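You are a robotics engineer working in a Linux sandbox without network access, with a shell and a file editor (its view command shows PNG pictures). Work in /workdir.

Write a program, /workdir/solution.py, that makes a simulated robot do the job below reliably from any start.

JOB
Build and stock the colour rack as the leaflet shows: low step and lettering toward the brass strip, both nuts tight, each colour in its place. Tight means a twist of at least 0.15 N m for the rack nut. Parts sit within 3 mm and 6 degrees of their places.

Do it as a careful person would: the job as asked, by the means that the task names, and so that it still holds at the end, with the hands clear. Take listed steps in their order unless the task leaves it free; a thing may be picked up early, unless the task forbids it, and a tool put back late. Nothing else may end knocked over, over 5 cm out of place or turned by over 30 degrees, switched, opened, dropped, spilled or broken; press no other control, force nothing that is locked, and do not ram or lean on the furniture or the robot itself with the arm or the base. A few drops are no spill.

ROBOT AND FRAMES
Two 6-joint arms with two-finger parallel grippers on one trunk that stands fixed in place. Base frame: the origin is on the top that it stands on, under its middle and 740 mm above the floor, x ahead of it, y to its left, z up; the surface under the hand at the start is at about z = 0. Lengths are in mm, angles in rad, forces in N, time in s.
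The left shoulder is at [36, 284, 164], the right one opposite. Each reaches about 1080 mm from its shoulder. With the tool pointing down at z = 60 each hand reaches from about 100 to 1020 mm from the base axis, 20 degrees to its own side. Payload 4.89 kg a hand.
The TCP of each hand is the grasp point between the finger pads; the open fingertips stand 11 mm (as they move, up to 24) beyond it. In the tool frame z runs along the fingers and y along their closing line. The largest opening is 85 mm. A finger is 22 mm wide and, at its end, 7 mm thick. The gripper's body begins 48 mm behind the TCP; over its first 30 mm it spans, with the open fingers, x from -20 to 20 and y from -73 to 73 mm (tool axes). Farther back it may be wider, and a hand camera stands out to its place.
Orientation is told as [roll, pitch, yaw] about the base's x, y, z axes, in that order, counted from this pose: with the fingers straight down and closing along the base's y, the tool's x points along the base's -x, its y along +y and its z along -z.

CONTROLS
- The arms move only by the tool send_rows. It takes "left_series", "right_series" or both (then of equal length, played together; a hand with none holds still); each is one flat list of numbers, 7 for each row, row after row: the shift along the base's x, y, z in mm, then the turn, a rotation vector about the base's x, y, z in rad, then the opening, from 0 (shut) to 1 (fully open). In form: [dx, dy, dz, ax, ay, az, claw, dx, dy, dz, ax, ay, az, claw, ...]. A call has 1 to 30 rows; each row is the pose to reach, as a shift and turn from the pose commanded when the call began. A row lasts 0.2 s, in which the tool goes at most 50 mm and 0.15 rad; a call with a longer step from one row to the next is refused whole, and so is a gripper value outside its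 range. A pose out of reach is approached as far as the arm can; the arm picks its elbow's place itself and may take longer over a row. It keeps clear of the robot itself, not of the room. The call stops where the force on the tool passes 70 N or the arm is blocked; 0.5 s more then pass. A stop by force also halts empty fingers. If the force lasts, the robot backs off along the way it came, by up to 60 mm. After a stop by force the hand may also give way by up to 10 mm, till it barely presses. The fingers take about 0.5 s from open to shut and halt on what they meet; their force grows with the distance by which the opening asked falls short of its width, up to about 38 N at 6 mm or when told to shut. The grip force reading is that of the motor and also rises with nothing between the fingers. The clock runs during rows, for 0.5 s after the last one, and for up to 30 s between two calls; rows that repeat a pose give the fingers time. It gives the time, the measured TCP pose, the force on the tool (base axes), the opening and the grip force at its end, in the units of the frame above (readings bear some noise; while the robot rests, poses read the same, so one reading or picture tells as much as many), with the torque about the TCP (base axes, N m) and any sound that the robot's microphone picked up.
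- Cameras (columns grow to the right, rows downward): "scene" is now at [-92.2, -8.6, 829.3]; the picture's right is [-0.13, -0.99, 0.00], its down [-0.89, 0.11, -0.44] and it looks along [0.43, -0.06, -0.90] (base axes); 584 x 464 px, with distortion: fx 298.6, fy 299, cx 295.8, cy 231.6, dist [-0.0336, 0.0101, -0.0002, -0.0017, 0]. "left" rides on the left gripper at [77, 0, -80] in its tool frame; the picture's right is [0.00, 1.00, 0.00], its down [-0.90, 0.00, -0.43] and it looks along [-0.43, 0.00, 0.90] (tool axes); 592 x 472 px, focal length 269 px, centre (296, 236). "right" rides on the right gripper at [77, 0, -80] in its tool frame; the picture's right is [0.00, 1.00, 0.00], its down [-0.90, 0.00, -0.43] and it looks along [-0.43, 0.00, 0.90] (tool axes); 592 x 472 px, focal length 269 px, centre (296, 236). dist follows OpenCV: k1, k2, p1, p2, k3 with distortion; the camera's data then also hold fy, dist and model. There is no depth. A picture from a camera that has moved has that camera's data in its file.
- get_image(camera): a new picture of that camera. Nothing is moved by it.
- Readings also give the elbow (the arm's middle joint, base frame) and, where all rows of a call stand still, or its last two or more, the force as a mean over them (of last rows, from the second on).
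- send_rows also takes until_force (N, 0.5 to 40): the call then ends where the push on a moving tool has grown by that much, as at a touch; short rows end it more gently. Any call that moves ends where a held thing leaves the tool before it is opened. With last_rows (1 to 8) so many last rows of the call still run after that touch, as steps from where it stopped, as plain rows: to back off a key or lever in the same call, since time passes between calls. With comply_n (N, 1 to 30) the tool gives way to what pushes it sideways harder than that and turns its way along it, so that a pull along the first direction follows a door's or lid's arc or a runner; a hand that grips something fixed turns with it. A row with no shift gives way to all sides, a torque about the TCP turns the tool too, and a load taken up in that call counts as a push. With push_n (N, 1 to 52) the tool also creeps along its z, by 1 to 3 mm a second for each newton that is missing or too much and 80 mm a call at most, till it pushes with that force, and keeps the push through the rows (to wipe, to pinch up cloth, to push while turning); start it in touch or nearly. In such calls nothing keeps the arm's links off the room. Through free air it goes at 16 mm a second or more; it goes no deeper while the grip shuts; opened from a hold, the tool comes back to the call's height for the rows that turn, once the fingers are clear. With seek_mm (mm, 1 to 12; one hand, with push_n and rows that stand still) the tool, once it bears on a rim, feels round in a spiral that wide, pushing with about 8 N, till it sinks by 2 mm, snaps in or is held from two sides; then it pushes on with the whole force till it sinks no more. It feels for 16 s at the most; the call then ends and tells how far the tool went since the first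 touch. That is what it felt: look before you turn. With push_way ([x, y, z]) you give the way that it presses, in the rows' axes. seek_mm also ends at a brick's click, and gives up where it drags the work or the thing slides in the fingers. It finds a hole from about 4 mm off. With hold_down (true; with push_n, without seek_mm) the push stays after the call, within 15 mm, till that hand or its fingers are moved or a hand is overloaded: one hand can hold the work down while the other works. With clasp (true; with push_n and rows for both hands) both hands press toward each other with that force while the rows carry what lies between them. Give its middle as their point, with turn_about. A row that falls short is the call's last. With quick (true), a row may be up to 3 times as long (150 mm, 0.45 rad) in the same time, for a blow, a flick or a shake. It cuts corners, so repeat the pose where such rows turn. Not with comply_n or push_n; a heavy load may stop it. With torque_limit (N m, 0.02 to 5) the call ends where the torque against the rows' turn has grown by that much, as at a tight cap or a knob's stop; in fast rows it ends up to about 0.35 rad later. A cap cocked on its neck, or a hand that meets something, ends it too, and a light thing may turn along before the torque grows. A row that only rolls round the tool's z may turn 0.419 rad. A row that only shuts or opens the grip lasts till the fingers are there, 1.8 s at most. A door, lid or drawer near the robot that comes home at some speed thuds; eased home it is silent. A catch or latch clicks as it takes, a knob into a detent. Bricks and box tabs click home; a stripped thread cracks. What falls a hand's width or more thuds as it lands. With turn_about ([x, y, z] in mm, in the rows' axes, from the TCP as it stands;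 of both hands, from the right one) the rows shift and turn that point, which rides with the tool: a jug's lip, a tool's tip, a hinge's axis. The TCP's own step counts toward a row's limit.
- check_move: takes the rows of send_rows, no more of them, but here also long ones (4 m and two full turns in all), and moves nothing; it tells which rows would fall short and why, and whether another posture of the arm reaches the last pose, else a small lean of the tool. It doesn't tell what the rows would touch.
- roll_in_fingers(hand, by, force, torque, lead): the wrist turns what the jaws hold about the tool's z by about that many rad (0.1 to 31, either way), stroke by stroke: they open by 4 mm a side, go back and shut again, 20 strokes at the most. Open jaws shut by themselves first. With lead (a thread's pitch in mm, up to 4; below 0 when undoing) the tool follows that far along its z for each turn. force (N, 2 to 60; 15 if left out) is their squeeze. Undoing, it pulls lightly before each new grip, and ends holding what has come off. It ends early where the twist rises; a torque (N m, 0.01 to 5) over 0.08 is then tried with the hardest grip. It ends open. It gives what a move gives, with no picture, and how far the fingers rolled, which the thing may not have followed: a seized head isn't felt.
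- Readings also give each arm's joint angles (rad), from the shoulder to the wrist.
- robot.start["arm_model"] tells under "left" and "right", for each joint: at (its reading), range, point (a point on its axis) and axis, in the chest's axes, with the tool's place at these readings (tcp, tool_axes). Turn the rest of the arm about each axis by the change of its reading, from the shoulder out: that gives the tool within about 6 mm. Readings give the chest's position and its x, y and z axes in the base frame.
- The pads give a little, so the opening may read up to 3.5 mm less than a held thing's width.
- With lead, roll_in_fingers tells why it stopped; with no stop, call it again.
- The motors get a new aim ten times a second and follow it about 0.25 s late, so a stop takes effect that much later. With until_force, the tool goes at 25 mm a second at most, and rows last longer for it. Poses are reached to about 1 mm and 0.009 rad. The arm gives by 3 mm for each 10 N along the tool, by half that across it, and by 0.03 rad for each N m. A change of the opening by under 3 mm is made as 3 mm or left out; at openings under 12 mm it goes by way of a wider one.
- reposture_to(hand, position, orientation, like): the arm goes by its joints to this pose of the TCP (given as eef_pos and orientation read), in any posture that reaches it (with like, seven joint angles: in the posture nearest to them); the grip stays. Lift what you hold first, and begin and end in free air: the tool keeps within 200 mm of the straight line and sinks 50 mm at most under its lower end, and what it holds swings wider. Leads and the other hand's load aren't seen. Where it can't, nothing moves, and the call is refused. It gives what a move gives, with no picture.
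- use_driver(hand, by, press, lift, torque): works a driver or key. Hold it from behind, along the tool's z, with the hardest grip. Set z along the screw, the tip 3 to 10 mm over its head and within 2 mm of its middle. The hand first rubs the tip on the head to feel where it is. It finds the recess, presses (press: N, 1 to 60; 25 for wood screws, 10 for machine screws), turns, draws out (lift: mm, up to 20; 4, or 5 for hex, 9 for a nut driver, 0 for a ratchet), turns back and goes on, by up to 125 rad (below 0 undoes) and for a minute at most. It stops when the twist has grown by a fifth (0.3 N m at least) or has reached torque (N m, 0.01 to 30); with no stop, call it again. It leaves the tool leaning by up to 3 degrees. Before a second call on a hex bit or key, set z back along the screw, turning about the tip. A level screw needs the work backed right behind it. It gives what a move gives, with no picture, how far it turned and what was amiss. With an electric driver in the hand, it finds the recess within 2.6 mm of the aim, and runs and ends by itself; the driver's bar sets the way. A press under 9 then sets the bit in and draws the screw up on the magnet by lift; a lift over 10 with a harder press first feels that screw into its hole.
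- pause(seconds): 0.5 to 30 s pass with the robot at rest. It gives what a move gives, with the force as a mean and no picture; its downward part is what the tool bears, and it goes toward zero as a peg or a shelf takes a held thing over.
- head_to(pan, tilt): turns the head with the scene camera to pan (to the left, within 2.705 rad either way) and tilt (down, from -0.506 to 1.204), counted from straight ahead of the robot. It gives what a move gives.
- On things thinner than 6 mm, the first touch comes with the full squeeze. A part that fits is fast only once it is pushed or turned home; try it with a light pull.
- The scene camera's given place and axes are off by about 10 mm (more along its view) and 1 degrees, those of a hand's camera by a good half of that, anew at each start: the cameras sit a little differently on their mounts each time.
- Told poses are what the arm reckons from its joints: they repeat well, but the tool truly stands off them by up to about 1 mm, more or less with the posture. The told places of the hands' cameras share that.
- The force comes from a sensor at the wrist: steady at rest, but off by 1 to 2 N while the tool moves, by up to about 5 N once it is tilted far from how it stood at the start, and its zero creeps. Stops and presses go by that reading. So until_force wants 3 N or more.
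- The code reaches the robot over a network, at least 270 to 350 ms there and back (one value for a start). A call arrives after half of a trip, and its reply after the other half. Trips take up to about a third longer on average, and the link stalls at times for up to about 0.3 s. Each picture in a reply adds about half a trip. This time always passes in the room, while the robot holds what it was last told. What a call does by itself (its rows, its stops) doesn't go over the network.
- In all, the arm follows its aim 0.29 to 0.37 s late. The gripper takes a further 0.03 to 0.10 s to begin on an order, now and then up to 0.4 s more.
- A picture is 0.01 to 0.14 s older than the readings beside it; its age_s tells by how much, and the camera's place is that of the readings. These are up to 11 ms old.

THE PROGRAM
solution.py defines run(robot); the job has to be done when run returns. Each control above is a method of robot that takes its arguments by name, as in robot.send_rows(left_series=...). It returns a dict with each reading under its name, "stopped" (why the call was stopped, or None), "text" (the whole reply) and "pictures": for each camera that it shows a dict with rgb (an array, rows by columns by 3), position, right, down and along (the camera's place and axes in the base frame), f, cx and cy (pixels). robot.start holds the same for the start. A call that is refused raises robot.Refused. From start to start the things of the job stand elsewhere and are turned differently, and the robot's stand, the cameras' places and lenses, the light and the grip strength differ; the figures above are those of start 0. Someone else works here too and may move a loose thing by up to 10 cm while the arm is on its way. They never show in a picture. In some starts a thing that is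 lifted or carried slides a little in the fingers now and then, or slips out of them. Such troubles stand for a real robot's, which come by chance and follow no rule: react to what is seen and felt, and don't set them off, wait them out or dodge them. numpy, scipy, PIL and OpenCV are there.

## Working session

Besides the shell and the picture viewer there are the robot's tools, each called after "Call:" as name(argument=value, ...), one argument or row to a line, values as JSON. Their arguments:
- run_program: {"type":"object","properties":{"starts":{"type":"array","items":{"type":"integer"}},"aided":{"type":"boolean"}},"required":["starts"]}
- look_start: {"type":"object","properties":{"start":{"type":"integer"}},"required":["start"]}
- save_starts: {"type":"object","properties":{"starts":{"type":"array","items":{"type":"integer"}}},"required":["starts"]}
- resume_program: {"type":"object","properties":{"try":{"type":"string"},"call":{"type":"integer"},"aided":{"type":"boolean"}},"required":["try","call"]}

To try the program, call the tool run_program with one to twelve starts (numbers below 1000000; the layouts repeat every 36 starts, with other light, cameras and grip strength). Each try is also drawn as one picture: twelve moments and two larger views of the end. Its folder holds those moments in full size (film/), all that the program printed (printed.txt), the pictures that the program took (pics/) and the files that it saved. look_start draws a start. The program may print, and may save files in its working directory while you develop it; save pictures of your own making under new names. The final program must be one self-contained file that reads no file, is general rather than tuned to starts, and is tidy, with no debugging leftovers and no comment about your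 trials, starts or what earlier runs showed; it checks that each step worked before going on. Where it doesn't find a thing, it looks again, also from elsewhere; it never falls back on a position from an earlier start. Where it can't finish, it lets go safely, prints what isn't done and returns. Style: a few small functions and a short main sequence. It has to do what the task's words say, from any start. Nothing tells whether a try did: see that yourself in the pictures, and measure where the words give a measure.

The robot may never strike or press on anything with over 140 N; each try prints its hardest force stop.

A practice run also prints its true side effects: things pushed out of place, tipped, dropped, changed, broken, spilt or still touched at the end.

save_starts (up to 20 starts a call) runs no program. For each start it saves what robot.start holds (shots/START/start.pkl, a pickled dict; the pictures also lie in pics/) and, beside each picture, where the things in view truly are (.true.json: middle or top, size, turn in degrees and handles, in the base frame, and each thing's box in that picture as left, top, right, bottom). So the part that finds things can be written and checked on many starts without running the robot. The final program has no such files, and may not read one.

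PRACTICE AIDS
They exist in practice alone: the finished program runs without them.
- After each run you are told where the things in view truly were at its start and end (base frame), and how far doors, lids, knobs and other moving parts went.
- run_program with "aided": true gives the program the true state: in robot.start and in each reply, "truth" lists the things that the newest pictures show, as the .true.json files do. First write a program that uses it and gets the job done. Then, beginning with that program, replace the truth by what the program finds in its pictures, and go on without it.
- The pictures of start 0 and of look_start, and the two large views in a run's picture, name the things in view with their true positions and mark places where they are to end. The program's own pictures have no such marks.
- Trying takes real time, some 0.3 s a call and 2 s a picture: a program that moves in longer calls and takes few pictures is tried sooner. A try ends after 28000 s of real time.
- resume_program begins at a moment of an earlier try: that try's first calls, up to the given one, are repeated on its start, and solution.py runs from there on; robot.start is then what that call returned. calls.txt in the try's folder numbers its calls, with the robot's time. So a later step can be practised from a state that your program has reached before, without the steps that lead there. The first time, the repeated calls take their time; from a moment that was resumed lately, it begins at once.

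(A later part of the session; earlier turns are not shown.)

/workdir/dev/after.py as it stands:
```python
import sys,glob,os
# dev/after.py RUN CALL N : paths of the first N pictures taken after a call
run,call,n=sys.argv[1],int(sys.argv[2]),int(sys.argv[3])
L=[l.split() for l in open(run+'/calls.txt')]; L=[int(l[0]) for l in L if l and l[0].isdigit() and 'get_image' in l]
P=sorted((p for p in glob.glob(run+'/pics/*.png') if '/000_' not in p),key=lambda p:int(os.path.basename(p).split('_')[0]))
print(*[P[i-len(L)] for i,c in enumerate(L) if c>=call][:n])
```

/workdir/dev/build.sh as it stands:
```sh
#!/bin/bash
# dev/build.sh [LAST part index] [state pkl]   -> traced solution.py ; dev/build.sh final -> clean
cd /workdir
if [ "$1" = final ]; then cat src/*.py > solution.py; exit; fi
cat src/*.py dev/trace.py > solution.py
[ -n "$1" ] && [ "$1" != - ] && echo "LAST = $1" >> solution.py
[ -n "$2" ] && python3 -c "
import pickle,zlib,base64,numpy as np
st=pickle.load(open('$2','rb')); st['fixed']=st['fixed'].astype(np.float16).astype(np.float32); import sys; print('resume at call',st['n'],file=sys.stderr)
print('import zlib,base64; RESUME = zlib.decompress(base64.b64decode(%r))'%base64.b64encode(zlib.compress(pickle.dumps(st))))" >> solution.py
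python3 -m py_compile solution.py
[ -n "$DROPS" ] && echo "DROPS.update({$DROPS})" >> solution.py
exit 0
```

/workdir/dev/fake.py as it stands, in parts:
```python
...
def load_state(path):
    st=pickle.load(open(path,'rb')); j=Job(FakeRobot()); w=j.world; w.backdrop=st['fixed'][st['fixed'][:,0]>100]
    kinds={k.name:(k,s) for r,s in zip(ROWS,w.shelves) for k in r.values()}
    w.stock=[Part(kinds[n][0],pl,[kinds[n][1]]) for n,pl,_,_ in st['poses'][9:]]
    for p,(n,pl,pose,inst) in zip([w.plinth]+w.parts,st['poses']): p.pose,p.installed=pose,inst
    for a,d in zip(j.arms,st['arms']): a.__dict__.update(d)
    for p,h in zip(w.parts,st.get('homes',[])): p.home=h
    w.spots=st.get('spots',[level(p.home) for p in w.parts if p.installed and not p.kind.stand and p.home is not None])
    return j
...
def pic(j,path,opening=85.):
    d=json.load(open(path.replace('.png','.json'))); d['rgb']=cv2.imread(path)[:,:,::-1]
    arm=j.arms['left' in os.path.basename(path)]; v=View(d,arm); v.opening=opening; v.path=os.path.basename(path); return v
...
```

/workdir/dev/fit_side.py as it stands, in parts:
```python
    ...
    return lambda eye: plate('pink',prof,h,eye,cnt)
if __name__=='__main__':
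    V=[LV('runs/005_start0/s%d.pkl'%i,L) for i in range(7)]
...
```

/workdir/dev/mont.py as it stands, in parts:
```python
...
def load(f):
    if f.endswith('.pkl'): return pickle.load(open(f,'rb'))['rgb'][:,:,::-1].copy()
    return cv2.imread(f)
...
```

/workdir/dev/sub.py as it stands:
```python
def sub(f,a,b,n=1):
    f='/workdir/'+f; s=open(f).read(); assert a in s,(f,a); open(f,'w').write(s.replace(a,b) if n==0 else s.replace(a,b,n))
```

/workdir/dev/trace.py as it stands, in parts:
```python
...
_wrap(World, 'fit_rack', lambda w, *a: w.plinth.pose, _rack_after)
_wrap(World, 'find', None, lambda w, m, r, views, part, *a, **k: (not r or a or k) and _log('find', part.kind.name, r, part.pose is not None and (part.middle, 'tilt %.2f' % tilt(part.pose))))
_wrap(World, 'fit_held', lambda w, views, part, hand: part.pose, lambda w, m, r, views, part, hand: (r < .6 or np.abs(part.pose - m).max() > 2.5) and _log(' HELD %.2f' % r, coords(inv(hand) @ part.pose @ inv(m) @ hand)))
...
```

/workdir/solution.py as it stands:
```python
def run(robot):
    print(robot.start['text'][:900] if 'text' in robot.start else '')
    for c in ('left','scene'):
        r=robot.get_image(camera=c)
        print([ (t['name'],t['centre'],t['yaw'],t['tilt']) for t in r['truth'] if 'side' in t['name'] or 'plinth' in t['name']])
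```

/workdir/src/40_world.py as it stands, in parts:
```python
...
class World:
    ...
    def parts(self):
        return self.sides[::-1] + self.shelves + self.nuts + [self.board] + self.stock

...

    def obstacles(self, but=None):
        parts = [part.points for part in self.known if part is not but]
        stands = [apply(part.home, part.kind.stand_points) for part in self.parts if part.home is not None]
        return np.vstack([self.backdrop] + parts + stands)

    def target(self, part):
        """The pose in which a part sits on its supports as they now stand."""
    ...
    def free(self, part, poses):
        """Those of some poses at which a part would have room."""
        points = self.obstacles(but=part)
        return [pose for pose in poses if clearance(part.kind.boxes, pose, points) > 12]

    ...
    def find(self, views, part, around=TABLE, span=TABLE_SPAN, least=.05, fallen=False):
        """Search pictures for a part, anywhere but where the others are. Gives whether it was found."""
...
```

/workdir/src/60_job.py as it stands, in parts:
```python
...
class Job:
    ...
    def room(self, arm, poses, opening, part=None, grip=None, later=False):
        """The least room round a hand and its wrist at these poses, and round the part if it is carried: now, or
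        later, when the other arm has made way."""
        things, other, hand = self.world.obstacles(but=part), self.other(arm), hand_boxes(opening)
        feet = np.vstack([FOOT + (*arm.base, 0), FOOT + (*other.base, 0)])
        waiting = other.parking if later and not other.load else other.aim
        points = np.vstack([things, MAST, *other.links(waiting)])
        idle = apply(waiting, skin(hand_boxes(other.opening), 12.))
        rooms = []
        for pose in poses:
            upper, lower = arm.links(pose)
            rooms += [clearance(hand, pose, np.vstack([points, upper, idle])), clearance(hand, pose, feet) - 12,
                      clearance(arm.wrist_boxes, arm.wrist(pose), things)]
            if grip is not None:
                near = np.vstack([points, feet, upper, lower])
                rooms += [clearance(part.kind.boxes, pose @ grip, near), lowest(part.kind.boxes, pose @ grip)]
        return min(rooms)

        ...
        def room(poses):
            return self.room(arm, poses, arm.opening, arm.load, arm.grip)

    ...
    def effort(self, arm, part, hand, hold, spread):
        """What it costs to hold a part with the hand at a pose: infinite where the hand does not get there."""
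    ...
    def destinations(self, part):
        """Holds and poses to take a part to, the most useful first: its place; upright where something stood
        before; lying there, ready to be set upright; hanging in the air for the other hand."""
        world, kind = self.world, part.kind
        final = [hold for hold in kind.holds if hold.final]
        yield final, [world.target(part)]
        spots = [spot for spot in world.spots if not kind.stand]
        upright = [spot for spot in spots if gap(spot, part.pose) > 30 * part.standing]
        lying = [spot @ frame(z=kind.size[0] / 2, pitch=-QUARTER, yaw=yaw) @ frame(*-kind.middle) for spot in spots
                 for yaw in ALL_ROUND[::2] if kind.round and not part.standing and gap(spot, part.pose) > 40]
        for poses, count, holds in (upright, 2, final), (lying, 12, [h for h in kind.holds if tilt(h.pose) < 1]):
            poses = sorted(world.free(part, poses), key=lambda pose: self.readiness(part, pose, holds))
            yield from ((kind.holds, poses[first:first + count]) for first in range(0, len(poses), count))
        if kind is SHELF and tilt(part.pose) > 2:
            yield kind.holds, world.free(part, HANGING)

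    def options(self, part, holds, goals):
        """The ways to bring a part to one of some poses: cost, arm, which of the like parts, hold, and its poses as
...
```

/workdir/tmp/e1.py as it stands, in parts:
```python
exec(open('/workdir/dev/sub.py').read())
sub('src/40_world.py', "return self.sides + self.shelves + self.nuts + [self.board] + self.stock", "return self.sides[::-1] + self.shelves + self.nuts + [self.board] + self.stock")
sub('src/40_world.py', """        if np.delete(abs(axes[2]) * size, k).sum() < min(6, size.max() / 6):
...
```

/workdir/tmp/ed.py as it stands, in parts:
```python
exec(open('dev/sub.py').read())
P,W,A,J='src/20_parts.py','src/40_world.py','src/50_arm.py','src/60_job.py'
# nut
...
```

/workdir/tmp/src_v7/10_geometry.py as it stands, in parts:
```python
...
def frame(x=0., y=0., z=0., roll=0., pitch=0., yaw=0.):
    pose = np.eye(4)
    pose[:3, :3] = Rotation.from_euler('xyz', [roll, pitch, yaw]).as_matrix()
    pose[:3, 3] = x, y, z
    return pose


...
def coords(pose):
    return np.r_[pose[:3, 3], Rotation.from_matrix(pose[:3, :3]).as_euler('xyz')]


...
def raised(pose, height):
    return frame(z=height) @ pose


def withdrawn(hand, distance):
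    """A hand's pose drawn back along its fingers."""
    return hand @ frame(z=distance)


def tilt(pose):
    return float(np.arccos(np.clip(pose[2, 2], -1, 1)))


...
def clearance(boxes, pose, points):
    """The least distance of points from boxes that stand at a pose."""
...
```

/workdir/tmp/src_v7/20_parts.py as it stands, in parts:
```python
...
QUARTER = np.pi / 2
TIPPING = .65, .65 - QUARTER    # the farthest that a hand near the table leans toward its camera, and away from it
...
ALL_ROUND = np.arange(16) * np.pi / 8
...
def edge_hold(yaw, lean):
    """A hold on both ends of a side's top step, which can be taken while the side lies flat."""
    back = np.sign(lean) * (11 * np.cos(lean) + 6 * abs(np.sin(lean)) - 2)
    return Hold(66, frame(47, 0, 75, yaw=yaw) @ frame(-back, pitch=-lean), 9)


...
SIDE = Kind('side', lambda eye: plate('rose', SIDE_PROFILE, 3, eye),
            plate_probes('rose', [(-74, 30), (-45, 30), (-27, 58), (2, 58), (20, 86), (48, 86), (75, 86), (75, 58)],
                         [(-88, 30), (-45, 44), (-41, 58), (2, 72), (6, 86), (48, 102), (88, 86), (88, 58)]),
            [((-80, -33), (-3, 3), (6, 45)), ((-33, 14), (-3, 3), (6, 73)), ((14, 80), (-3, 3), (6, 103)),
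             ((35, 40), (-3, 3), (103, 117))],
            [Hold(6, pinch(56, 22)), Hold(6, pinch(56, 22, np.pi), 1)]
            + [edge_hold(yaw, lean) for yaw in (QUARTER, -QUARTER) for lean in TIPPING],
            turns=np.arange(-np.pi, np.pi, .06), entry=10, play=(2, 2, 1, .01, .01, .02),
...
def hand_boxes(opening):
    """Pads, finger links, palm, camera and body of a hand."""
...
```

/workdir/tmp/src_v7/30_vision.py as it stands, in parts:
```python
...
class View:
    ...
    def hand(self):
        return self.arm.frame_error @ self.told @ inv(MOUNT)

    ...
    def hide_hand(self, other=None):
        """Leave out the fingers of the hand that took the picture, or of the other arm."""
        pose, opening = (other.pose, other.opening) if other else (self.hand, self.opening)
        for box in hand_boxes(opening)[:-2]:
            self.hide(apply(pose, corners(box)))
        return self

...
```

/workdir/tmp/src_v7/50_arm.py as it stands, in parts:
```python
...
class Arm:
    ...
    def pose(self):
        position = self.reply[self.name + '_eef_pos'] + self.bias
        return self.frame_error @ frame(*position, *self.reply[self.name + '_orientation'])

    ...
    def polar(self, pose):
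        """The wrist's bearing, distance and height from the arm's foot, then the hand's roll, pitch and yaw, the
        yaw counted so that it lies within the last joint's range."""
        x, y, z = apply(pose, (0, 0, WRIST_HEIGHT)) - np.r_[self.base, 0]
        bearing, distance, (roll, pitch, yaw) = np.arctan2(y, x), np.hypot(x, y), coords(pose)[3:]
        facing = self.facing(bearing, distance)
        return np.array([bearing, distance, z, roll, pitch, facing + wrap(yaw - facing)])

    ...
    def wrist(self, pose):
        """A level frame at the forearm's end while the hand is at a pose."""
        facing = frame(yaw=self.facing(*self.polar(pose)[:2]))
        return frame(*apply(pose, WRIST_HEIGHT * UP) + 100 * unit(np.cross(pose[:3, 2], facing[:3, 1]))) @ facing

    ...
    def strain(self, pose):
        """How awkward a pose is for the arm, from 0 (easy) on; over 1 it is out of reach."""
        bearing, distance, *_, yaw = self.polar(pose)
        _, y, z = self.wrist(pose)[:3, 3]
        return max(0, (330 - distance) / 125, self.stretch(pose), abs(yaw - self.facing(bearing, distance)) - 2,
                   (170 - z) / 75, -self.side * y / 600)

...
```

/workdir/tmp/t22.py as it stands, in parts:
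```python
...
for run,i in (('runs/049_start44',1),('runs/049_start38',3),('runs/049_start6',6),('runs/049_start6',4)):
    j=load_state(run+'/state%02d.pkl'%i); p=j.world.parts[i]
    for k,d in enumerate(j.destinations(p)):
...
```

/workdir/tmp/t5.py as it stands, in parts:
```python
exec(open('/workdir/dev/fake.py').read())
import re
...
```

Call:
resume_program(
  try="052_start77",
  call=188,
  aided=true,
)

```text
start 77: the program ran to its end; ended at 433 s after 2 calls; force stops 0; side effects: cr side0 is still touched; picture: runs/053_start77/film.png
truly, at the start (base frame, mm): marble plinth middle [413.0, -69.0, 9.0], turned -85.0 degrees; stepped side middle [386.0, 173.0, 62.0], turned -86.0 degrees; stepped side middle [389.0, 121.0, 62.0], turned -86.0 degrees; rack shelf middle [385.0, -259.0, 6.0], turned 1.0 degrees; rack shelf middle [362.0, -329.0, 6.0], turned -2.0 degrees; rack shelf middle [328.0, -501.0, 6.0], turned 89.0 degrees; back board middle [586.0, -324.0, 69.0], turned -110.0 degrees; gold glitter pot middle [267.0, -169.0, 13.0], turned 144.0 degrees; pink glitter pot middle [190.0, -69.0, 13.0], turned 133.0 degrees; silver glitter pot middle [170.0, -235.0, 13.0], turned 78.0 degrees; teal glitter pot middle [181.0, 16.0, 13.0], turned -131.0 degrees; black powder jar middle [393.0, 306.0, 21.0], turned 173.0 degrees; purple powder jar middle [504.0, 216.0, 21.0], turned 87.0 degrees; red lacquer bottle middle [601.0, 314.0, 34.0], turned 18.0 degrees; orange lacquer bottle middle [309.0, 327.0, 34.0], turned -108.0 degrees; green lacquer bottle middle [366.0, 238.0, 34.0], turned -168.0 degrees
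truly, at the end (base frame, mm): marble plinth middle [413.0, -69.0, 9.0], turned -85.0 degrees; stepped side middle [407.0, 23.0, 73.0], turned -86.0 degrees; stepped side middle [425.0, -182.0, 64.0], turned -86.0 degrees; rack shelf middle [385.0, -259.0, 6.0], turned 1.0 degrees; rack shelf middle [362.0, -329.0, 6.0], turned -2.0 degrees; rack shelf middle [328.0, -501.0, 6.0], turned 89.0 degrees; back board middle [586.0, -324.0, 69.0], turned -110.0 degrees; gold glitter pot middle [267.0, -169.0, 13.0], turned 144.0 degrees; pink glitter pot middle [190.0, -69.0, 13.0], turned 133.0 degrees; silver glitter pot middle [170.0, -235.0, 13.0], turned 78.0 degrees; teal glitter pot middle [181.0, 16.0, 13.0], turned -131.0 degrees; black powder jar middle [393.0, 306.0, 21.0], turned 173.0 degrees; beige powder jar middle [234.0, 415.0, 21.0], turned -88.0 degrees; purple powder jar middle [504.0, 216.0, 21.0], turned 87.0 degrees; yellow powder jar middle [206.0, 355.0, 21.0], turned -148.0 degrees; red lacquer bottle middle [601.0, 314.0, 34.0], turned 18.0 degrees
clock: 431.8
left_eef_pos: [429.4, 24.1, 119.0]
left_orientation: [-0.004, 0.0, 0.075]
left_wrist_force: [-2.7, 0.8, 15.1]
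left_moment: [0.2, 0.15, 0.02]
left_opening: 6.1
left_finger_force: 43.8
left_joint angles: [0.569, 0.232, 0.0, 1.927, 2.161, 1.569, 0.644]
left_elbow: [138.0, 361.7, 578.0]
right_eef_pos: [-245.4, -647.5, 317.2]
right_orientation: [-0.002, 0.001, -2.003]
right_wrist_force: [-0.6, 0.2, 0.4]
right_moment: [-0.02, -0.1, 0.0]
right_opening: 14.1
right_finger_force: 0.1
right_joint angles: [-2.859, -0.325, 0.0, 1.915, 1.59, 1.573, -0.857]
right_elbow: [192.0, -388.9, 567.0]
left joints allow a turn about the tool's z of: [3.665, -2.269]
chest position: [-0.1, 0.1, 164.1]
chest axes: [[1.0, 0.0, 0.0002], [0.0, 1.0, 0.0], [-0.0002, 0.0, 1.0]]
head pan, tilt: [-0.171, 1.044]
[('marble plinth', [413.0, -69.0, 9.0], -85.0, 0), ('stepped side', [407.0, 23.0, 73.0], -86.0, 1), ('stepped side', [425.0, -182.0, 64.0], -86.0, 0)]
[('marble plinth', [413.0, -69.0, 9.0], -85.0, 0), ('stepped side', [407.0, 23.0, 73.0], -86.0, 1), ('stepped side', [425.0, -182.0, 64.0], -86.0, 0)]
```

```bash
cd /workdir; cat > tmp/t20.py <<'E'
exec(open('/workdir/dev/fake.py').read())
def why(j,arm,part,hand,hold,spread):
    if tilt(hand)>.97: return 'tilt %.2f'%tilt(hand)
    if abs(hand[2,1])>.5: return 'roll'
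    if arm.strain(hand)>1: return 'strain %.2f %s'%(arm.strain(hand),arm.polar(hand).round(2))
    way=[withdrawn(hand,1.2),withdrawn(hand,25),raised(withdrawn(hand,55),40)]
    r=j.room(arm,way,hold.width+spread,part,later=True)
    if r<1.5:
        hb=hand_boxes(hold.width+spread); w=j.world
        return 'room %.1f'%r+str([(n,round(min(clearance(hb,p,pts) for p in way),1),round(min(clearance(arm.wrist_boxes,arm.wrist(p),pts) for p in way),1)) for n,pts in [('backdrop',w.backdrop)]+[(q.kind.name,q.points) for q in w.known if q is not part] if min(min(clearance(hb,p,pts),clearance(arm.wrist_boxes,arm.wrist(p),pts)) for p in way)<1.5])
    return 'OK %.2f'%j.effort(arm,part,hand,hold,spread)
def flat(x,y,z,yaw,roll): return frame(x,y,z,roll=roll,yaw=yaw)@frame(*-SIDE.middle)
if __name__=='__main__':
  for s,i,call in (72,0,111),(78,1,221),(79,1,175):
    run='/workdir/runs/052_start%d'%s
    j=load_state(run+'/state%02d.pkl'%i); w=j.world; part=w.parts[i]
    for a in j.arms: a.aim=a.parking
    T=[t for t in pickle.load(open(run+'/truth%04d.pkl'%call,'rb')) if 'side' in t['name'] and t['tilt']>45][0]
    P=sorted(glob.glob(run+'/pics/*.png'))
    views=[pic(j,p).hide_hand() for p in os.popen('python3 dev/after.py %s %d 3'%(run,call-9)).read().split()]
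    w.find(views,part,frame(*T['centre']),(60,60),fallen=True)
    print(s,T['centre'],coords(part.pose), 'top points to',part.pose[:3,2],'plinth',coords(w.plinth.pose))
    for arm in j.arms:
        for k,hold in enumerate(SIDE.holds):
            a=why(j,arm,part,part.pose@hold.pose,hold,SPREAD)
            if not a.startswith(('tilt','roll')): print('  ',arm.name,k,a,'| goal',why(j,arm,part,w.target(part)@hold.pose,hold,RELEASE))
E
python3 tmp/t20.py
```

```text
72 [368.0, -69.0, 21.0] [361.26   -8.079  21.      1.571   0.      0.119] top points to [ 0.118 -0.993 -0.   ] plinth [374.37   -4.851   0.078   0.      0.     -0.004]
   right 3 room 0.0[('back board', 0.0, 40.0)] | goal OK 2.96
   right 4 room 0.0[('back board', 0.0, 40.0)] | goal OK 2.31
   left 3 room 0.0[('back board', 0.0, 40.0)] | goal OK 2.91
   left 4 room 0.0[('back board', 0.0, 40.0)] | goal OK 2.06
78 [323.0, -13.0, 21.0] [313.145  47.869  21.      1.571   0.      0.173] top points to [ 0.172 -0.985  0.   ] plinth [328.888 -70.696  -0.527   0.      0.      0.123]
   right 3 room 0.0[('side', 0.0, 40.0)] | goal OK 3.20
   right 4 room 0.0[('side', 0.0, 40.0)] | goal OK 2.46
   left 3 room 0.0[('side', 0.0, 40.0)] | goal OK 2.93
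   left 4 room 0.0[('side', 0.0, 40.0)] | goal OK 2.06
79 [404.0, -9.0, 21.0] [404.756  52.573  21.      1.571   0.     -0.01 ] top points to [-0.01 -1.    0.  ] plinth [400.089 -70.31    0.639   0.      0.      0.   ]
   right 3 room 0.0[('side', 0.0, 40.0)] | goal OK 3.35
   right 4 room 0.0[('side', 0.0, 32.9)] | goal OK 2.46
   left 3 room 0.0[('side', 0.0, 40.0)] | goal OK 2.87
   left 4 room 0.0[('side', 0.0, 40.0)] | goal OK 2.06
```

```bash
cd /workdir; cat > tmp/e2.py <<'E'
exec(open('/workdir/dev/sub.py').read())
sub('src/20_parts.py', """            + [edge_hold(yaw, lean) for yaw in (QUARTER, -QUARTER) for lean in TIPPING],""",
"""            + [edge_hold(yaw, lean) for yaw in (QUARTER, -QUARTER) for lean in (*TIPPING, QUARTER, -QUARTER)],""")
sub('src/40_world.py', """    def obstacles(self, but=None):
        parts = [part.points for part in self.known if part is not but]
""", """    def obstacles(self, *but):
        parts = [part.points for part in self.known if part not in but]
""")
sub('src/40_world.py', "points = self.obstacles(but=part)", "points = self.obstacles(part, *part.supports)")
sub('src/60_job.py', "self.world.obstacles(but=part)", "self.world.obstacles(part)")
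sub('src/60_job.py', """        \"\"\"Holds and poses to take a part to, the most useful first: its place; upright where something stood
        before; lying there, ready to be set upright; hanging in the air for the other hand.\"\"\"
""", """        \"\"\"Holds and poses to take a part to, the most useful first: its place; upright where something stood
        before; lying there or on the plinth, ready to be set upright; hanging in the air for the other hand.\"\"\"
""")
sub('src/60_job.py', """        spots = [spot for spot in world.spots if not kind.stand]
        upright = [spot for spot in spots if gap(spot, part.pose) > 30 * part.standing]
        lying = [spot @ frame(z=kind.size[0] / 2, pitch=-QUARTER, yaw=yaw) @ frame(*-kind.middle) for spot in spots
                 for yaw in ALL_ROUND[::2] if kind.round and not part.standing and gap(spot, part.pose) > 40]
""", """        spots = [world.plinth.pose @ frame(0, y, 18) for y in (-45, 45)] if kind.stand else world.spots
        upright = [spot for spot in spots if gap(spot, part.pose) > 30 * part.standing and not kind.stand]
        lying = [spot @ frame(z=kind.size[1] / 2, roll=roll, yaw=yaw) @ frame(*-kind.middle)
                 for spot, roll, yaw in product(spots, kind.rolls, ALL_ROUND[::2])
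                 if abs(roll) == QUARTER and not part.standing and gap(spot, part.pose) > 40]
""")
E
python3 tmp/e2.py; cat > tmp/t21.py <<'E'
exec(open('/workdir/tmp/t20.py').read().split("if __name__")[0])
for s,i,call in (72,0,111),(78,1,221),(79,1,175):
    run='/workdir/runs/052_start%d'%s
    j=load_state(run+'/state%02d.pkl'%i); w=j.world; part=w.parts[i]
    for a in j.arms: a.aim=a.parking
    T=[t for t in pickle.load(open(run+'/truth%04d.pkl'%call,'rb')) if 'side' in t['name'] and t['tilt']>45][0]
    views=[pic(j,p).hide_hand() for p in os.popen('python3 dev/after.py %s %d 3'%(run,call-9)).read().split()]
    w.find(views,part,frame(*T['centre']),(60,60),fallen=True)
    print(s,coords(part.pose))
    for step in range(3):
        t=time.time()
        for d in j.destinations(part):
            o=sorted(j.options(part,*d),key=lambda o:o[0])
            if o: break
        if not o: print('none'); break
        c,arm,loose,hold,start,goal=o[0]
        print('  ',len(o),'%.1f'%c,arm.name,SIDE.holds.index(hold),coords(start@hold.pose),'->',coords(goal@hold.pose),'top',goal[:3,2],'%.1fs'%(time.time()-t))
        if gap(goal,w.target(part))<1: break
        part.pose=goal
E
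python3 tmp/t21.py
```

```text
72 [361.26   -8.079  21.      1.571   0.      0.119]
   8 10.9 right 5 [416.805 -76.99   36.644   0.     -0.      1.689] -> [360.542 -96.802  36.722   0.      0.     -0.004] top [-1.     0.004  0.   ] 3.4s
   4 15.2 left 3 [353.496 -96.777  39.781   0.     -0.65   -0.004] -> [ 425.03  -100.329   84.125    0.       0.921    1.567] top [0. 0. 1.] 0.2s
78 [313.145  47.869  21.      1.571   0.      0.173]
   8 10.8 right 5 [372.349 -17.924  36.644   0.      0.      1.744] -> [315.736 -74.338  36.116   0.      0.      0.123] top [-0.992 -0.123  0.   ] 2.4s
   4 15.2 left 3 [308.742 -75.203  39.175   0.     -0.65    0.123] -> [363.213  67.264  83.519  -0.      0.921   1.694] top [0. 0. 1.] 0.2s
79 [404.756  52.573  21.      1.571   0.     -0.01 ]
   8 10.9 right 5 [451.016 -22.886  36.644   0.      0.      1.561] -> [386.59  -72.316  37.283   0.      0.      0.   ] top [-1. -0.  0.] 2.4s
   4 15.1 left 3 [379.543 -72.319  40.342   0.     -0.65    0.   ] -> [451.028  62.417  84.686   0.      0.921   1.571] top [0. 0. 1.] 0.2s
```

```bash
cd /workdir; DROPS="0:9,1:9,2:9,3:9,4:9,7:9" dev/build.sh 7
```

```text
(no output)
```

Call:
run_program(
  starts=[72,78,79,82,83,84,85,86],
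  aided=true,
)

```text
start 72: the program ran to its end; ended at 2230 s after 805 calls; force stops 0; side effects: none; picture: runs/054_start72/film.png
truly, at the start (base frame, mm): marble plinth middle [376.0, -5.0, 9.0], turned -90.0 degrees; stepped side middle [272.0, 231.0, 62.0], turned -84.0 degrees; stepped side middle [278.0, 179.0, 62.0], turned -84.0 degrees; rack shelf middle [294.0, -215.0, 6.0], turned -1.0 degrees; rack shelf middle [592.0, -329.0, 6.0], turned -85.0 degrees; rack shelf middle [297.0, -460.0, 6.0], turned 42.0 degrees; back board middle [494.0, -285.0, 69.0], turned -90.0 degrees; gold glitter pot middle [195.0, -8.0, 13.0], turned -155.0 degrees; pink glitter pot middle [270.0, -299.0, 13.0], turned -161.0 degrees; silver glitter pot middle [153.0, 163.0, 13.0], turned 66.0 degrees; teal glitter pot middle [448.0, 182.0, 13.0], turned 117.0 degrees; black powder jar middle [282.0, 441.0, 21.0], turned -134.0 degrees; beige powder jar middle [189.0, 307.0, 21.0], turned 95.0 degrees; purple powder jar middle [76.0, 57.0, 21.0], turned -98.0 degrees; yellow powder jar middle [258.0, 362.0, 21.0], turned 25.0 degrees; red lacquer bottle middle [451.0, 267.0, 34.0], turned 9.0 degrees
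truly, at the end (base frame, mm): marble plinth middle [376.0, -5.0, 9.0], turned -90.0 degrees; stepped side middle [378.0, -118.0, 64.0], turned -91.0 degrees; stepped side middle [379.0, 109.0, 64.0], turned -90.0 degrees; rack shelf middle [322.0, -5.0, 44.0], turned 90.0 degrees; rack shelf middle [368.0, -4.0, 72.0], turned -90.0 degrees; rack shelf middle [416.0, -5.0, 99.0], turned 90.0 degrees; back board middle [467.0, -72.0, 63.0], turned -87.0 degrees; gold glitter pot middle [195.0, -8.0, 13.0], turned -155.0 degrees; pink glitter pot middle [270.0, -299.0, 13.0], turned -161.0 degrees; silver glitter pot middle [153.0, 163.0, 13.0], turned 66.0 degrees; teal glitter pot middle [448.0, 182.0, 13.0], turned 117.0 degrees; black powder jar middle [282.0, 441.0, 21.0], turned -134.0 degrees; beige powder jar middle [189.0, 307.0, 21.0], turned 95.0 degrees; purple powder jar middle [76.0, 57.0, 21.0], turned -98.0 degrees; yellow powder jar middle [258.0, 362.0, 21.0], turned 25.0 degrees; red lacquer bottle middle [451.0, 267.0, 34.0], turned 9.0 degrees
The side: dropped on purpose.
The side: dropped on purpose.
The shelf: dropped on purpose.
The shelf: dropped on purpose.
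The shelf: dropped on purpose.
The back board: dropped on purpose.
The back board: it is out of reach.
The back board: it is out of reach.
The back board: it is out of reach.
The back board: it is out of reach.
The back board: it is out of reach.
The back board: it is out of reach.
The back board: it is out of reach.
The back board: it is out of reach.
The back board: it is out of reach.
The back board: it is out of reach.
The back board: it is out of reach.
Stopped: the rack cannot be built without the back board.
Not in the rack: back board, red bottle, orange bottle, green bottle, blue bottle, black jar, beige jar, purple jar, yellow jar, gold pot, pink pot, silver pot, teal pot

start 78: the program ran to its end; ended at 2091 s after 1028 calls; force stops 0; side effects: none; picture: runs/054_start78/film.png
truly, at the start (base frame, mm): marble plinth middle [330.0, -71.0, 9.0], turned -83.0 degrees; stepped side middle [266.0, 175.0, 62.0], turned -80.0 degrees; stepped side middle [275.0, 124.0, 62.0], turned -80.0 degrees; rack shelf middle [324.0, -259.0, 6.0], turned 2.0 degrees; rack shelf middle [286.0, -339.0, 6.0], turned 0.0 degrees; rack shelf middle [297.0, -410.0, 6.0], turned 1.0 degrees; back board middle [524.0, -308.0, 69.0], turned -72.0 degrees; gold glitter pot middle [408.0, 138.0, 13.0], turned -180.0 degrees; pink glitter pot middle [188.0, -1.0, 13.0], turned -25.0 degrees; silver glitter pot middle [150.0, -190.0, 13.0], turned -127.0 degrees; teal glitter pot middle [123.0, -97.0, 13.0], turned 115.0 degrees; black powder jar middle [206.0, 271.0, 21.0], turned -4.0 degrees; beige powder jar middle [229.0, 413.0, 21.0], turned -62.0 degrees; purple powder jar middle [439.0, 258.0, 21.0], turned 178.0 degrees; yellow powder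 jar middle [-9.0, 122.0, 21.0], turned -16.0 degrees; red lacquer bottle middle [258.0, 269.0, 34.0], turned -55.0 degrees
truly, at the end (base frame, mm): marble plinth middle [329.0, -71.0, 9.0], turned -83.0 degrees; stepped side middle [318.0, 43.0, 64.0], turned -83.0 degrees; stepped side middle [347.0, -184.0, 64.0], turned -83.0 degrees; rack shelf middle [276.0, -77.0, 44.0], turned 97.0 degrees; rack shelf middle [323.0, -72.0, 72.0], turned 97.0 degrees; rack shelf middle [303.0, -383.0, 22.0], turned 9.0 degrees; back board middle [524.0, -308.0, 69.0], turned -72.0 degrees; gold glitter pot middle [408.0, 138.0, 13.0], turned -180.0 degrees; pink glitter pot middle [188.0, -1.0, 13.0], turned -25.0 degrees; silver glitter pot middle [150.0, -190.0, 13.0], turned -127.0 degrees; teal glitter pot middle [123.0, -97.0, 13.0], turned 115.0 degrees; black powder jar middle [206.0, 271.0, 21.0], turned -4.0 degrees; beige powder jar middle [229.0, 413.0, 21.0], turned -62.0 degrees; purple powder jar middle [439.0, 258.0, 21.0], turned 178.0 degrees; yellow powder jar middle [-9.0, 122.0, 21.0], turned -16.0 degrees; red lacquer bottle middle [258.0, 269.0, 34.0], turned -55.0 degrees
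The side: dropped on purpose.
The side: dropped on purpose.
The shelf: dropped on purpose.
The shelf: it is not where it was seen.
The shelf: dropped on purpose.
The shelf: dropped on purpose.
The shelf: it is not where it was seen.
The shelf: it is not where it was seen.
The shelf: it is not where it was seen.
The shelf: it is not where it was seen.
The shelf: the fingers closed to 35 mm.
The shelf: it is not where it was seen.
The shelf: it is out of reach.
The shelf: the fingers closed to 35 mm.
The shelf: it is not where it was seen.
The shelf: it is out of reach.
The shelf: the fingers closed to 35 mm.
Stopped: the rack cannot be built without the shelf.
Not in the rack: shelf, nut, nut, back board, red bottle, orange bottle, green bottle, blue bottle, black jar, beige jar, purple jar, yellow jar, gold pot, pink pot, silver pot, teal pot

start 79: the program ran to its end; ended at 2544 s after 975 calls; force stops 0; side effects: none; picture: runs/054_start79/film.png
truly, at the start (base frame, mm): marble plinth middle [401.0, -70.0, 9.0], turned -90.0 degrees; stepped side middle [339.0, 181.0, 62.0], turned -90.0 degrees; stepped side middle [339.0, 129.0, 62.0], turned -90.0 degrees; rack shelf middle [262.0, -256.0, 6.0], turned 5.0 degrees; rack shelf middle [276.0, -344.0, 6.0], turned 6.0 degrees; rack shelf middle [287.0, -491.0, 6.0], turned -167.0 degrees; back board middle [595.0, -348.0, 69.0], turned -110.0 degrees; gold glitter pot middle [246.0, -116.0, 13.0], turned -108.0 degrees; pink glitter pot middle [266.0, 2.0, 13.0], turned -151.0 degrees; silver glitter pot middle [144.0, 182.0, 13.0], turned 121.0 degrees; teal glitter pot middle [212.0, 1.0, 13.0], turned 16.0 degrees; black powder jar middle [175.0, 249.0, 21.0], turned -95.0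 degrees; beige powder jar middle [293.0, 368.0, 21.0], turned -43.0 degrees; purple powder jar middle [503.0, 173.0, 21.0], turned -70.0 degrees; red lacquer bottle middle [380.0, 291.0, 34.0], turned 168.0 degrees; orange lacquer bottle middle [142.0, 41.0, 34.0], turned 118.0 degrees
truly, at the end (base frame, mm): marble plinth middle [401.0, -70.0, 9.0], turned -90.0 degrees; stepped side middle [404.0, -184.0, 64.0], turned -90.0 degrees; stepped side middle [404.0, 44.0, 64.0], turned -90.0 degrees; rack shelf middle [347.0, -70.0, 44.0], turned 90.0 degrees; rack shelf middle [394.0, -70.0, 72.0], turned 90.0 degrees; rack shelf middle [441.0, -70.0, 99.0], turned 90.0 degrees; back board middle [514.0, -172.0, 56.0], turned -85.0 degrees; gold glitter pot middle [246.0, -116.0, 13.0], turned -108.0 degrees; pink glitter pot middle [266.0, 2.0, 13.0], turned -151.0 degrees; silver glitter pot middle [144.0, 182.0, 13.0], turned 121.0 degrees; teal glitter pot middle [212.0, 1.0, 13.0], turned 16.0 degrees; black powder jar middle [175.0, 249.0, 21.0], turned -95.0 degrees; beige powder jar middle [293.0, 368.0, 21.0], turned -43.0 degrees; purple powder jar middle [503.0, 173.0, 21.0], turned -70.0 degrees; yellow powder jar middle [103.0, 295.0, 21.0], turned 89.0 degrees; red lacquer bottle middle [380.0, 291.0, 34.0], turned 168.0 degrees
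The side: dropped on purpose.
The side: dropped on purpose.
The shelf: dropped on purpose.
The shelf: it is not where it was seen.
The shelf: dropped on purpose.
The shelf: dropped on purpose.
The back board: dropped on purpose.
The back board: it is out of reach.
The back board: it is out of reach.
The back board: it is out of reach.
The back board: it is out of reach.
The back board: it is out of reach.
The back board: it is out of reach.
The back board: it is not where it was seen.
The back board: it is out of reach.
The back board: it is out of reach.
The back board: it is out of reach.
The back board: the fingers closed to 9 mm.
Stopped: the rack cannot be built without the back board.
Not in the rack: back board, red bottle, orange bottle, green bottle, blue bottle, black jar, beige jar, purple jar, yellow jar, gold pot, pink pot, silver pot, teal pot

start 82: the program ran to its end; ended at 1496 s after 532 calls; force stops 0; side effects: none; picture: runs/054_start82/film.png
truly, at the start (base frame, mm): marble plinth middle [418.0, -175.0, 9.0], turned -86.0 degrees; stepped side middle [325.0, 67.0, 62.0], turned -82.0 degrees; stepped side middle [332.0, 16.0, 62.0], turned -82.0 degrees; rack shelf middle [374.0, -368.0, 6.0], turned 0.0 degrees; rack shelf middle [338.0, -442.0, 6.0], turned -2.0 degrees; rack shelf middle [320.0, -544.0, 6.0], turned -17.0 degrees; back board middle [577.0, -455.0, 69.0], turned -92.0 degrees; gold glitter pot middle [121.0, -230.0, 13.0], turned -78.0 degrees; silver glitter pot middle [69.0, -74.0, 13.0], turned -6.0 degrees; teal glitter pot middle [271.0, -210.0, 13.0], turned 58.0 degrees; black powder jar middle [216.0, -56.0, 21.0], turned -71.0 degrees; beige powder jar middle [343.0, 251.0, 21.0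], turned 99.0 degrees; purple powder jar middle [397.0, 217.0, 21.0], turned -75.0 degrees; yellow powder jar middle [463.0, 92.0, 21.0], turned 123.0 degrees; red lacquer bottle middle [122.0, 152.0, 34.0], turned -64.0 degrees; orange lacquer bottle middle [202.0, -108.0, 34.0], turned -82.0 degrees
truly, at the end (base frame, mm): marble plinth middle [418.0, -175.0, 9.0], turned -86.0 degrees; stepped side middle [411.0, -62.0, 64.0], turned -86.0 degrees; stepped side middle [429.0, -288.0, 64.0], turned -86.0 degrees; rack shelf middle [364.0, -180.0, 44.0], turned -85.0 degrees; rack shelf middle [410.0, -176.0, 72.0], turned 95.0 degrees; rack shelf middle [457.0, -172.0, 99.0], turned 95.0 degrees; back board middle [491.0, -170.0, 139.0], turned -85.0 degrees; gold glitter pot middle [121.0, -230.0, 13.0], turned -78.0 degrees; pink glitter pot middle [172.0, -336.0, 13.0], turned 149.0 degrees; silver glitter pot middle [69.0, -74.0, 13.0], turned -6.0 degrees; teal glitter pot middle [271.0, -210.0, 13.0], turned 58.0 degrees; black powder jar middle [216.0, -56.0, 21.0], turned -71.0 degrees; beige powder jar middle [343.0, 251.0, 21.0], turned 99.0 degrees; purple powder jar middle [397.0, 217.0, 21.0], turned -75.0 degrees; yellow powder jar middle [463.0, 92.0, 21.0], turned 123.0 degrees; red lacquer bottle middle [122.0, 152.0, 34.0], turned -64.0 degrees
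The side: dropped on purpose.
The side: dropped on purpose.
The shelf: dropped on purpose.
The shelf: dropped on purpose.
The shelf: dropped on purpose.
The back board: dropped on purpose.
Stopped: dev stop.
Not in the rack: red bottle, orange bottle, green bottle, blue bottle, black jar, beige jar, purple jar, yellow jar, gold pot, pink pot, silver pot, teal pot

start 83: the program ran to its end; ended at 2891 s after 1084 calls; force stops 0; side effects: none; picture: runs/054_start83/film.png
truly, at the start (base frame, mm): marble plinth middle [422.0, -56.0, 9.0], turned -90.0 degrees; stepped side middle [339.0, 181.0, 62.0], turned -90.0 degrees; stepped side middle [339.0, 129.0, 62.0], turned -90.0 degrees; rack shelf middle [351.0, -229.0, 6.0], turned 0.0 degrees; rack shelf middle [272.0, -324.0, 6.0], turned 1.0 degrees; rack shelf middle [335.0, -441.0, 6.0], turned 8.0 degrees; back board middle [607.0, -298.0, 69.0], turned -80.0 degrees; gold glitter pot middle [224.0, -92.0, 13.0], turned 0.0 degrees; pink glitter pot middle [272.0, -162.0, 13.0], turned 69.0 degrees; silver glitter pot middle [145.0, -74.0, 13.0], turned -119.0 degrees; teal glitter pot middle [205.0, -2.0, 13.0], turned 90.0 degrees; black powder jar middle [140.0, 235.0, 21.0], turned 42.0 degrees; beige powder jar middle [397.0, 325.0, 21.0], turned 120.0 degrees; purple powder jar middle [307.0, 264.0, 21.0], turned 30.0 degrees; yellow powder jar middle [189.0, 107.0, 21.0], turned 75.0 degrees; red lacquer bottle middle [236.0, 263.0, 34.0], turned -141.0 degrees
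truly, at the end (base frame, mm): marble plinth middle [422.0, -56.0, 9.0], turned -90.0 degrees; stepped side middle [425.0, -170.0, 64.0], turned -90.0 degrees; stepped side middle [425.0, 57.0, 64.0], turned -90.0 degrees; rack shelf middle [368.0, -56.0, 44.0], turned 90.0 degrees; rack shelf middle [415.0, -56.0, 72.0], turned 90.0 degrees; rack shelf middle [463.0, -57.0, 99.0], turned -90.0 degrees; back board middle [554.0, -146.0, 50.0], turned -90.0 degrees; gold glitter pot middle [224.0, -92.0, 13.0], turned 0.0 degrees; pink glitter pot middle [272.0, -162.0, 13.0], turned 69.0 degrees; silver glitter pot middle [145.0, -74.0, 13.0], turned -119.0 degrees; teal glitter pot middle [205.0, -2.0, 13.0], turned 90.0 degrees; black powder jar middle [140.0, 235.0, 21.0], turned 42.0 degrees; beige powder jar middle [397.0, 325.0, 21.0], turned 120.0 degrees; purple powder jar middle [307.0, 264.0, 21.0], turned 30.0 degrees; yellow powder jar middle [189.0, 107.0, 21.0], turned 75.0 degrees; red lacquer bottle middle [236.0, 263.0, 34.0], turned -141.0 degrees
The side: dropped on purpose.
The side: dropped on purpose.
The shelf: dropped on purpose.
The shelf: dropped on purpose.
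The shelf: dropped on purpose.
The back board: dropped on purpose.
The back board: it is out of reach.
The back board: it is out of reach.
The back board: it is out of reach.
The back board: it is out of reach.
The back board: it is out of reach.
The back board: it is out of reach.
The back board: it is not where it was seen.
The back board: it is out of reach.
The back board: it is out of reach.
The back board: it is out of reach.
The back board: it is out of reach.
Stopped: the rack cannot be built without the back board.
Not in the rack: back board, red bottle, orange bottle, green bottle, blue bottle, black jar, beige jar, purple jar, yellow jar, gold pot, pink pot, silver pot, teal pot

start 84: the program ran to its end; ended at 1808 s after 647 calls; force stops 0; side effects: none; picture: runs/054_start84/film.png
truly, at the start (base frame, mm): marble plinth middle [403.0, -163.0, 9.0], turned -83.0 degrees; stepped side middle [339.0, 81.0, 62.0], turned -90.0 degrees; stepped side middle [339.0, 29.0, 62.0], turned -90.0 degrees; rack shelf middle [399.0, -364.0, 6.0], turned 3.0 degrees; rack shelf middle [333.0, -435.0, 6.0], turned 1.0 degrees; rack shelf middle [413.0, -564.0, 6.0], turned -150.0 degrees; back board middle [626.0, -391.0, 69.0], turned -78.0 degrees; gold glitter pot middle [211.0, -239.0, 13.0], turned -154.0 degrees; pink glitter pot middle [254.0, -157.0, 13.0], turned 30.0 degrees; silver glitter pot middle [234.0, 189.0, 13.0], turned -38.0 degrees; teal glitter pot middle [173.0, -142.0, 13.0], turned -60.0 degrees; black powder jar middle [90.0, -60.0, 21.0], turned 162.0 degrees; beige powder jar middle [90.0, 236.0, 21.0], turned -37.0 degrees; purple powder jar middle [317.0, 227.0, 21.0], turned -56.0 degrees; yellow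 powder jar middle [196.0, -12.0, 21.0], turned -165.0 degrees; red lacquer bottle middle [482.0, 132.0, 34.0], turned 106.0 degrees
truly, at the end (base frame, mm): marble plinth middle [403.0, -163.0, 9.0], turned -83.0 degrees; stepped side middle [391.0, -50.0, 64.0], turned -82.0 degrees; stepped side middle [422.0, -275.0, 64.0], turned -83.0 degrees; rack shelf middle [350.0, -170.0, 44.0], turned 98.0 degrees; rack shelf middle [397.0, -164.0, 72.0], turned 97.0 degrees; rack shelf middle [444.0, -158.0, 99.0], turned 98.0 degrees; back board middle [476.0, -153.0, 139.0], turned -82.0 degrees; gold glitter pot middle [211.0, -239.0, 13.0], turned -154.0 degrees; pink glitter pot middle [254.0, -157.0, 13.0], turned 30.0 degrees; silver glitter pot middle [234.0, 189.0, 13.0], turned -38.0 degrees; teal glitter pot middle [173.0, -142.0, 13.0], turned -60.0 degrees; black powder jar middle [90.0, -60.0, 21.0], turned 162.0 degrees; beige powder jar middle [90.0, 236.0, 21.0], turned -37.0 degrees; purple powder jar middle [317.0, 227.0, 21.0], turned -56.0 degrees; yellow powder jar middle [196.0, -12.0, 21.0], turned -165.0 degrees; red lacquer bottle middle [482.0, 132.0, 34.0], turned 106.0 degrees
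The side: dropped on purpose.
The side: dropped on purpose.
The shelf: dropped on purpose.
The shelf: the right hand did not arrive: stopped in row 4 (right hand): the held thing left the tool; the commanded pose is now the measured one.
The shelf: it is not where it was seen.
The shelf: the right hand did not arrive: stopped in row 4 (right hand): the held thing left the tool; the commanded pose is now the measured one.
The shelf: dropped on purpose.
The shelf: dropped on purpose.
The back board: dropped on purpose.
Stopped: dev stop.
Not in the rack: red bottle, orange bottle, green bottle, blue bottle, black jar, beige jar, purple jar, yellow jar, gold pot, pink pot, silver pot, teal pot

start 85: the program ran to its end; ended at 2359 s after 842 calls; force stops 0; side effects: none; picture: runs/054_start85/film.png
truly, at the start (base frame, mm): marble plinth middle [414.0, -181.0, 9.0], turned -95.0 degrees; stepped side middle [361.0, 61.0, 62.0], turned -92.0 degrees; stepped side middle [359.0, 9.0, 62.0], turned -92.0 degrees; rack shelf middle [366.0, -362.0, 6.0], turned -1.0 degrees; rack shelf middle [365.0, -432.0, 6.0], turned -1.0 degrees; rack shelf middle [384.0, -606.0, 6.0], turned 74.0 degrees; back board middle [639.0, -406.0, 69.0], turned -59.0 degrees; gold glitter pot middle [138.0, -252.0, 13.0], turned 168.0 degrees; pink glitter pot middle [188.0, -248.0, 13.0], turned 169.0 degrees; silver glitter pot middle [248.0, -53.0, 13.0], turned -82.0 degrees; teal glitter pot middle [237.0, -151.0, 13.0], turned 136.0 degrees; black powder jar middle [115.0, 111.0, 21.0], turned 125.0 degrees; beige powder jar middle [156.0, 38.0, 21.0], turned 23.0 degrees; purple powder jar middle [258.0, 146.0, 21.0], turned -68.0 degrees; yellow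 powder jar middle [209.0, 75.0, 21.0], turned -178.0 degrees; red lacquer bottle middle [384.0, 121.0, 34.0], turned 128.0 degrees
truly, at the end (base frame, mm): marble plinth middle [413.0, -181.0, 9.0], turned -94.0 degrees; stepped side middle [407.0, -295.0, 64.0], turned -95.0 degrees; stepped side middle [425.0, -67.0, 64.0], turned -95.0 degrees; rack shelf middle [360.0, -176.0, 44.0], turned 86.0 degrees; rack shelf middle [406.0, -180.0, 72.0], turned 86.0 degrees; rack shelf middle [454.0, -184.0, 99.0], turned -94.0 degrees; back board middle [586.0, -458.0, 15.0], turned -59.0 degrees; gold glitter pot middle [138.0, -252.0, 13.0], turned 168.0 degrees; pink glitter pot middle [188.0, -248.0, 13.0], turned 169.0 degrees; silver glitter pot middle [248.0, -53.0, 13.0], turned -82.0 degrees; teal glitter pot middle [237.0, -151.0, 13.0], turned 136.0 degrees; black powder jar middle [115.0, 111.0, 21.0], turned 125.0 degrees; beige powder jar middle [156.0, 38.0, 21.0], turned 23.0 degrees; purple powder jar middle [258.0, 146.0, 21.0], turned -68.0 degrees; yellow powder jar middle [209.0, 75.0, 21.0], turned -178.0 degrees; red lacquer bottle middle [384.0, 121.0, 34.0], turned 128.0 degrees
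The side: dropped on purpose.
The side: dropped on purpose.
The shelf: dropped on purpose.
The shelf: dropped on purpose.
The shelf: the right hand did not arrive: stopped in row 4 (right hand): the held thing left the tool; the commanded pose is now the measured one.
The shelf: dropped on purpose.
The back board: dropped on purpose.
The back board: it is not where it was seen.
The back board: it is not where it was seen.
The back board: it was not found.
Stopped: the rack cannot be built without the back board.
Not in the rack: back board, red bottle, orange bottle, green bottle, blue bottle, black jar, beige jar, purple jar, yellow jar, gold pot, pink pot, silver pot, teal pot

start 86: the program ran to its end; ended at 2010 s after 805 calls; force stops 0; side effects: none; picture: runs/054_start86/film.png
truly, at the start (base frame, mm): marble plinth middle [367.0, -112.0, 9.0], turned -88.0 degrees; stepped side middle [258.0, 159.0, 62.0], turned -92.0 degrees; stepped side middle [256.0, 107.0, 62.0], turned -92.0 degrees; rack shelf middle [304.0, -309.0, 6.0], turned 0.0 degrees; rack shelf middle [268.0, -386.0, 6.0], turned -4.0 degrees; back board middle [575.0, -336.0, 69.0], turned -120.0 degrees; gold glitter pot middle [204.0, -53.0, 13.0], turned -94.0 degrees; pink glitter pot middle [118.0, -133.0, 13.0], turned 39.0 degrees; silver glitter pot middle [123.0, -214.0, 13.0], turned -54.0 degrees; teal glitter pot middle [195.0, 29.0, 13.0], turned -76.0 degrees; black powder jar middle [342.0, 287.0, 21.0], turned 149.0 degrees; beige powder jar middle [11.0, 217.0, 21.0], turned -151.0 degrees; purple powder jar middle [181.0, 358.0, 21.0], turned 18.0 degrees; yellow powder jar middle [178.0, 226.0, 21.0], turned -39.0 degrees; red lacquer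 bottle middle [381.0, 147.0, 34.0], turned -159.0 degrees; orange lacquer bottle middle [99.0, 167.0, 34.0], turned -62.0 degrees
truly, at the end (base frame, mm): marble plinth middle [367.0, -112.0, 9.0], turned -88.0 degrees; stepped side middle [367.0, 2.0, 64.0], turned -89.0 degrees; stepped side middle [373.0, -226.0, 64.0], turned -89.0 degrees; rack shelf middle [313.0, -113.0, 44.0], turned 91.0 degrees; rack shelf middle [360.0, -112.0, 72.0], turned -89.0 degrees; rack shelf middle [407.0, -111.0, 99.0], turned 91.0 degrees; back board middle [440.0, -110.0, 139.0], turned -89.0 degrees; gold glitter pot middle [204.0, -53.0, 13.0], turned -94.0 degrees; pink glitter pot middle [118.0, -133.0, 13.0], turned 39.0 degrees; silver glitter pot middle [123.0, -214.0, 13.0], turned -54.0 degrees; teal glitter pot middle [195.0, 29.0, 13.0], turned -76.0 degrees; black powder jar middle [342.0, 287.0, 21.0], turned 149.0 degrees; beige powder jar middle [11.0, 217.0, 21.0], turned -151.0 degrees; purple powder jar middle [181.0, 358.0, 21.0], turned 18.0 degrees; yellow powder jar middle [178.0, 226.0, 21.0], turned -39.0 degrees; red lacquer bottle middle [381.0, 147.0, 34.0], turned -159.0 degrees
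The side: dropped on purpose.
The side: dropped on purpose.
The shelf: dropped on purpose.
The shelf: dropped on purpose.
The shelf: it is out of reach.
The shelf: it is out of reach.
The shelf: dropped on purpose.
The shelf: it is not where it was seen.
The back board: dropped on purpose.
Stopped: dev stop.
Not in the rack: red bottle, orange bottle, green bottle, blue bottle, black jar, beige jar, purple jar, yellow jar, gold pot, pink pot, silver pot, teal pot
```

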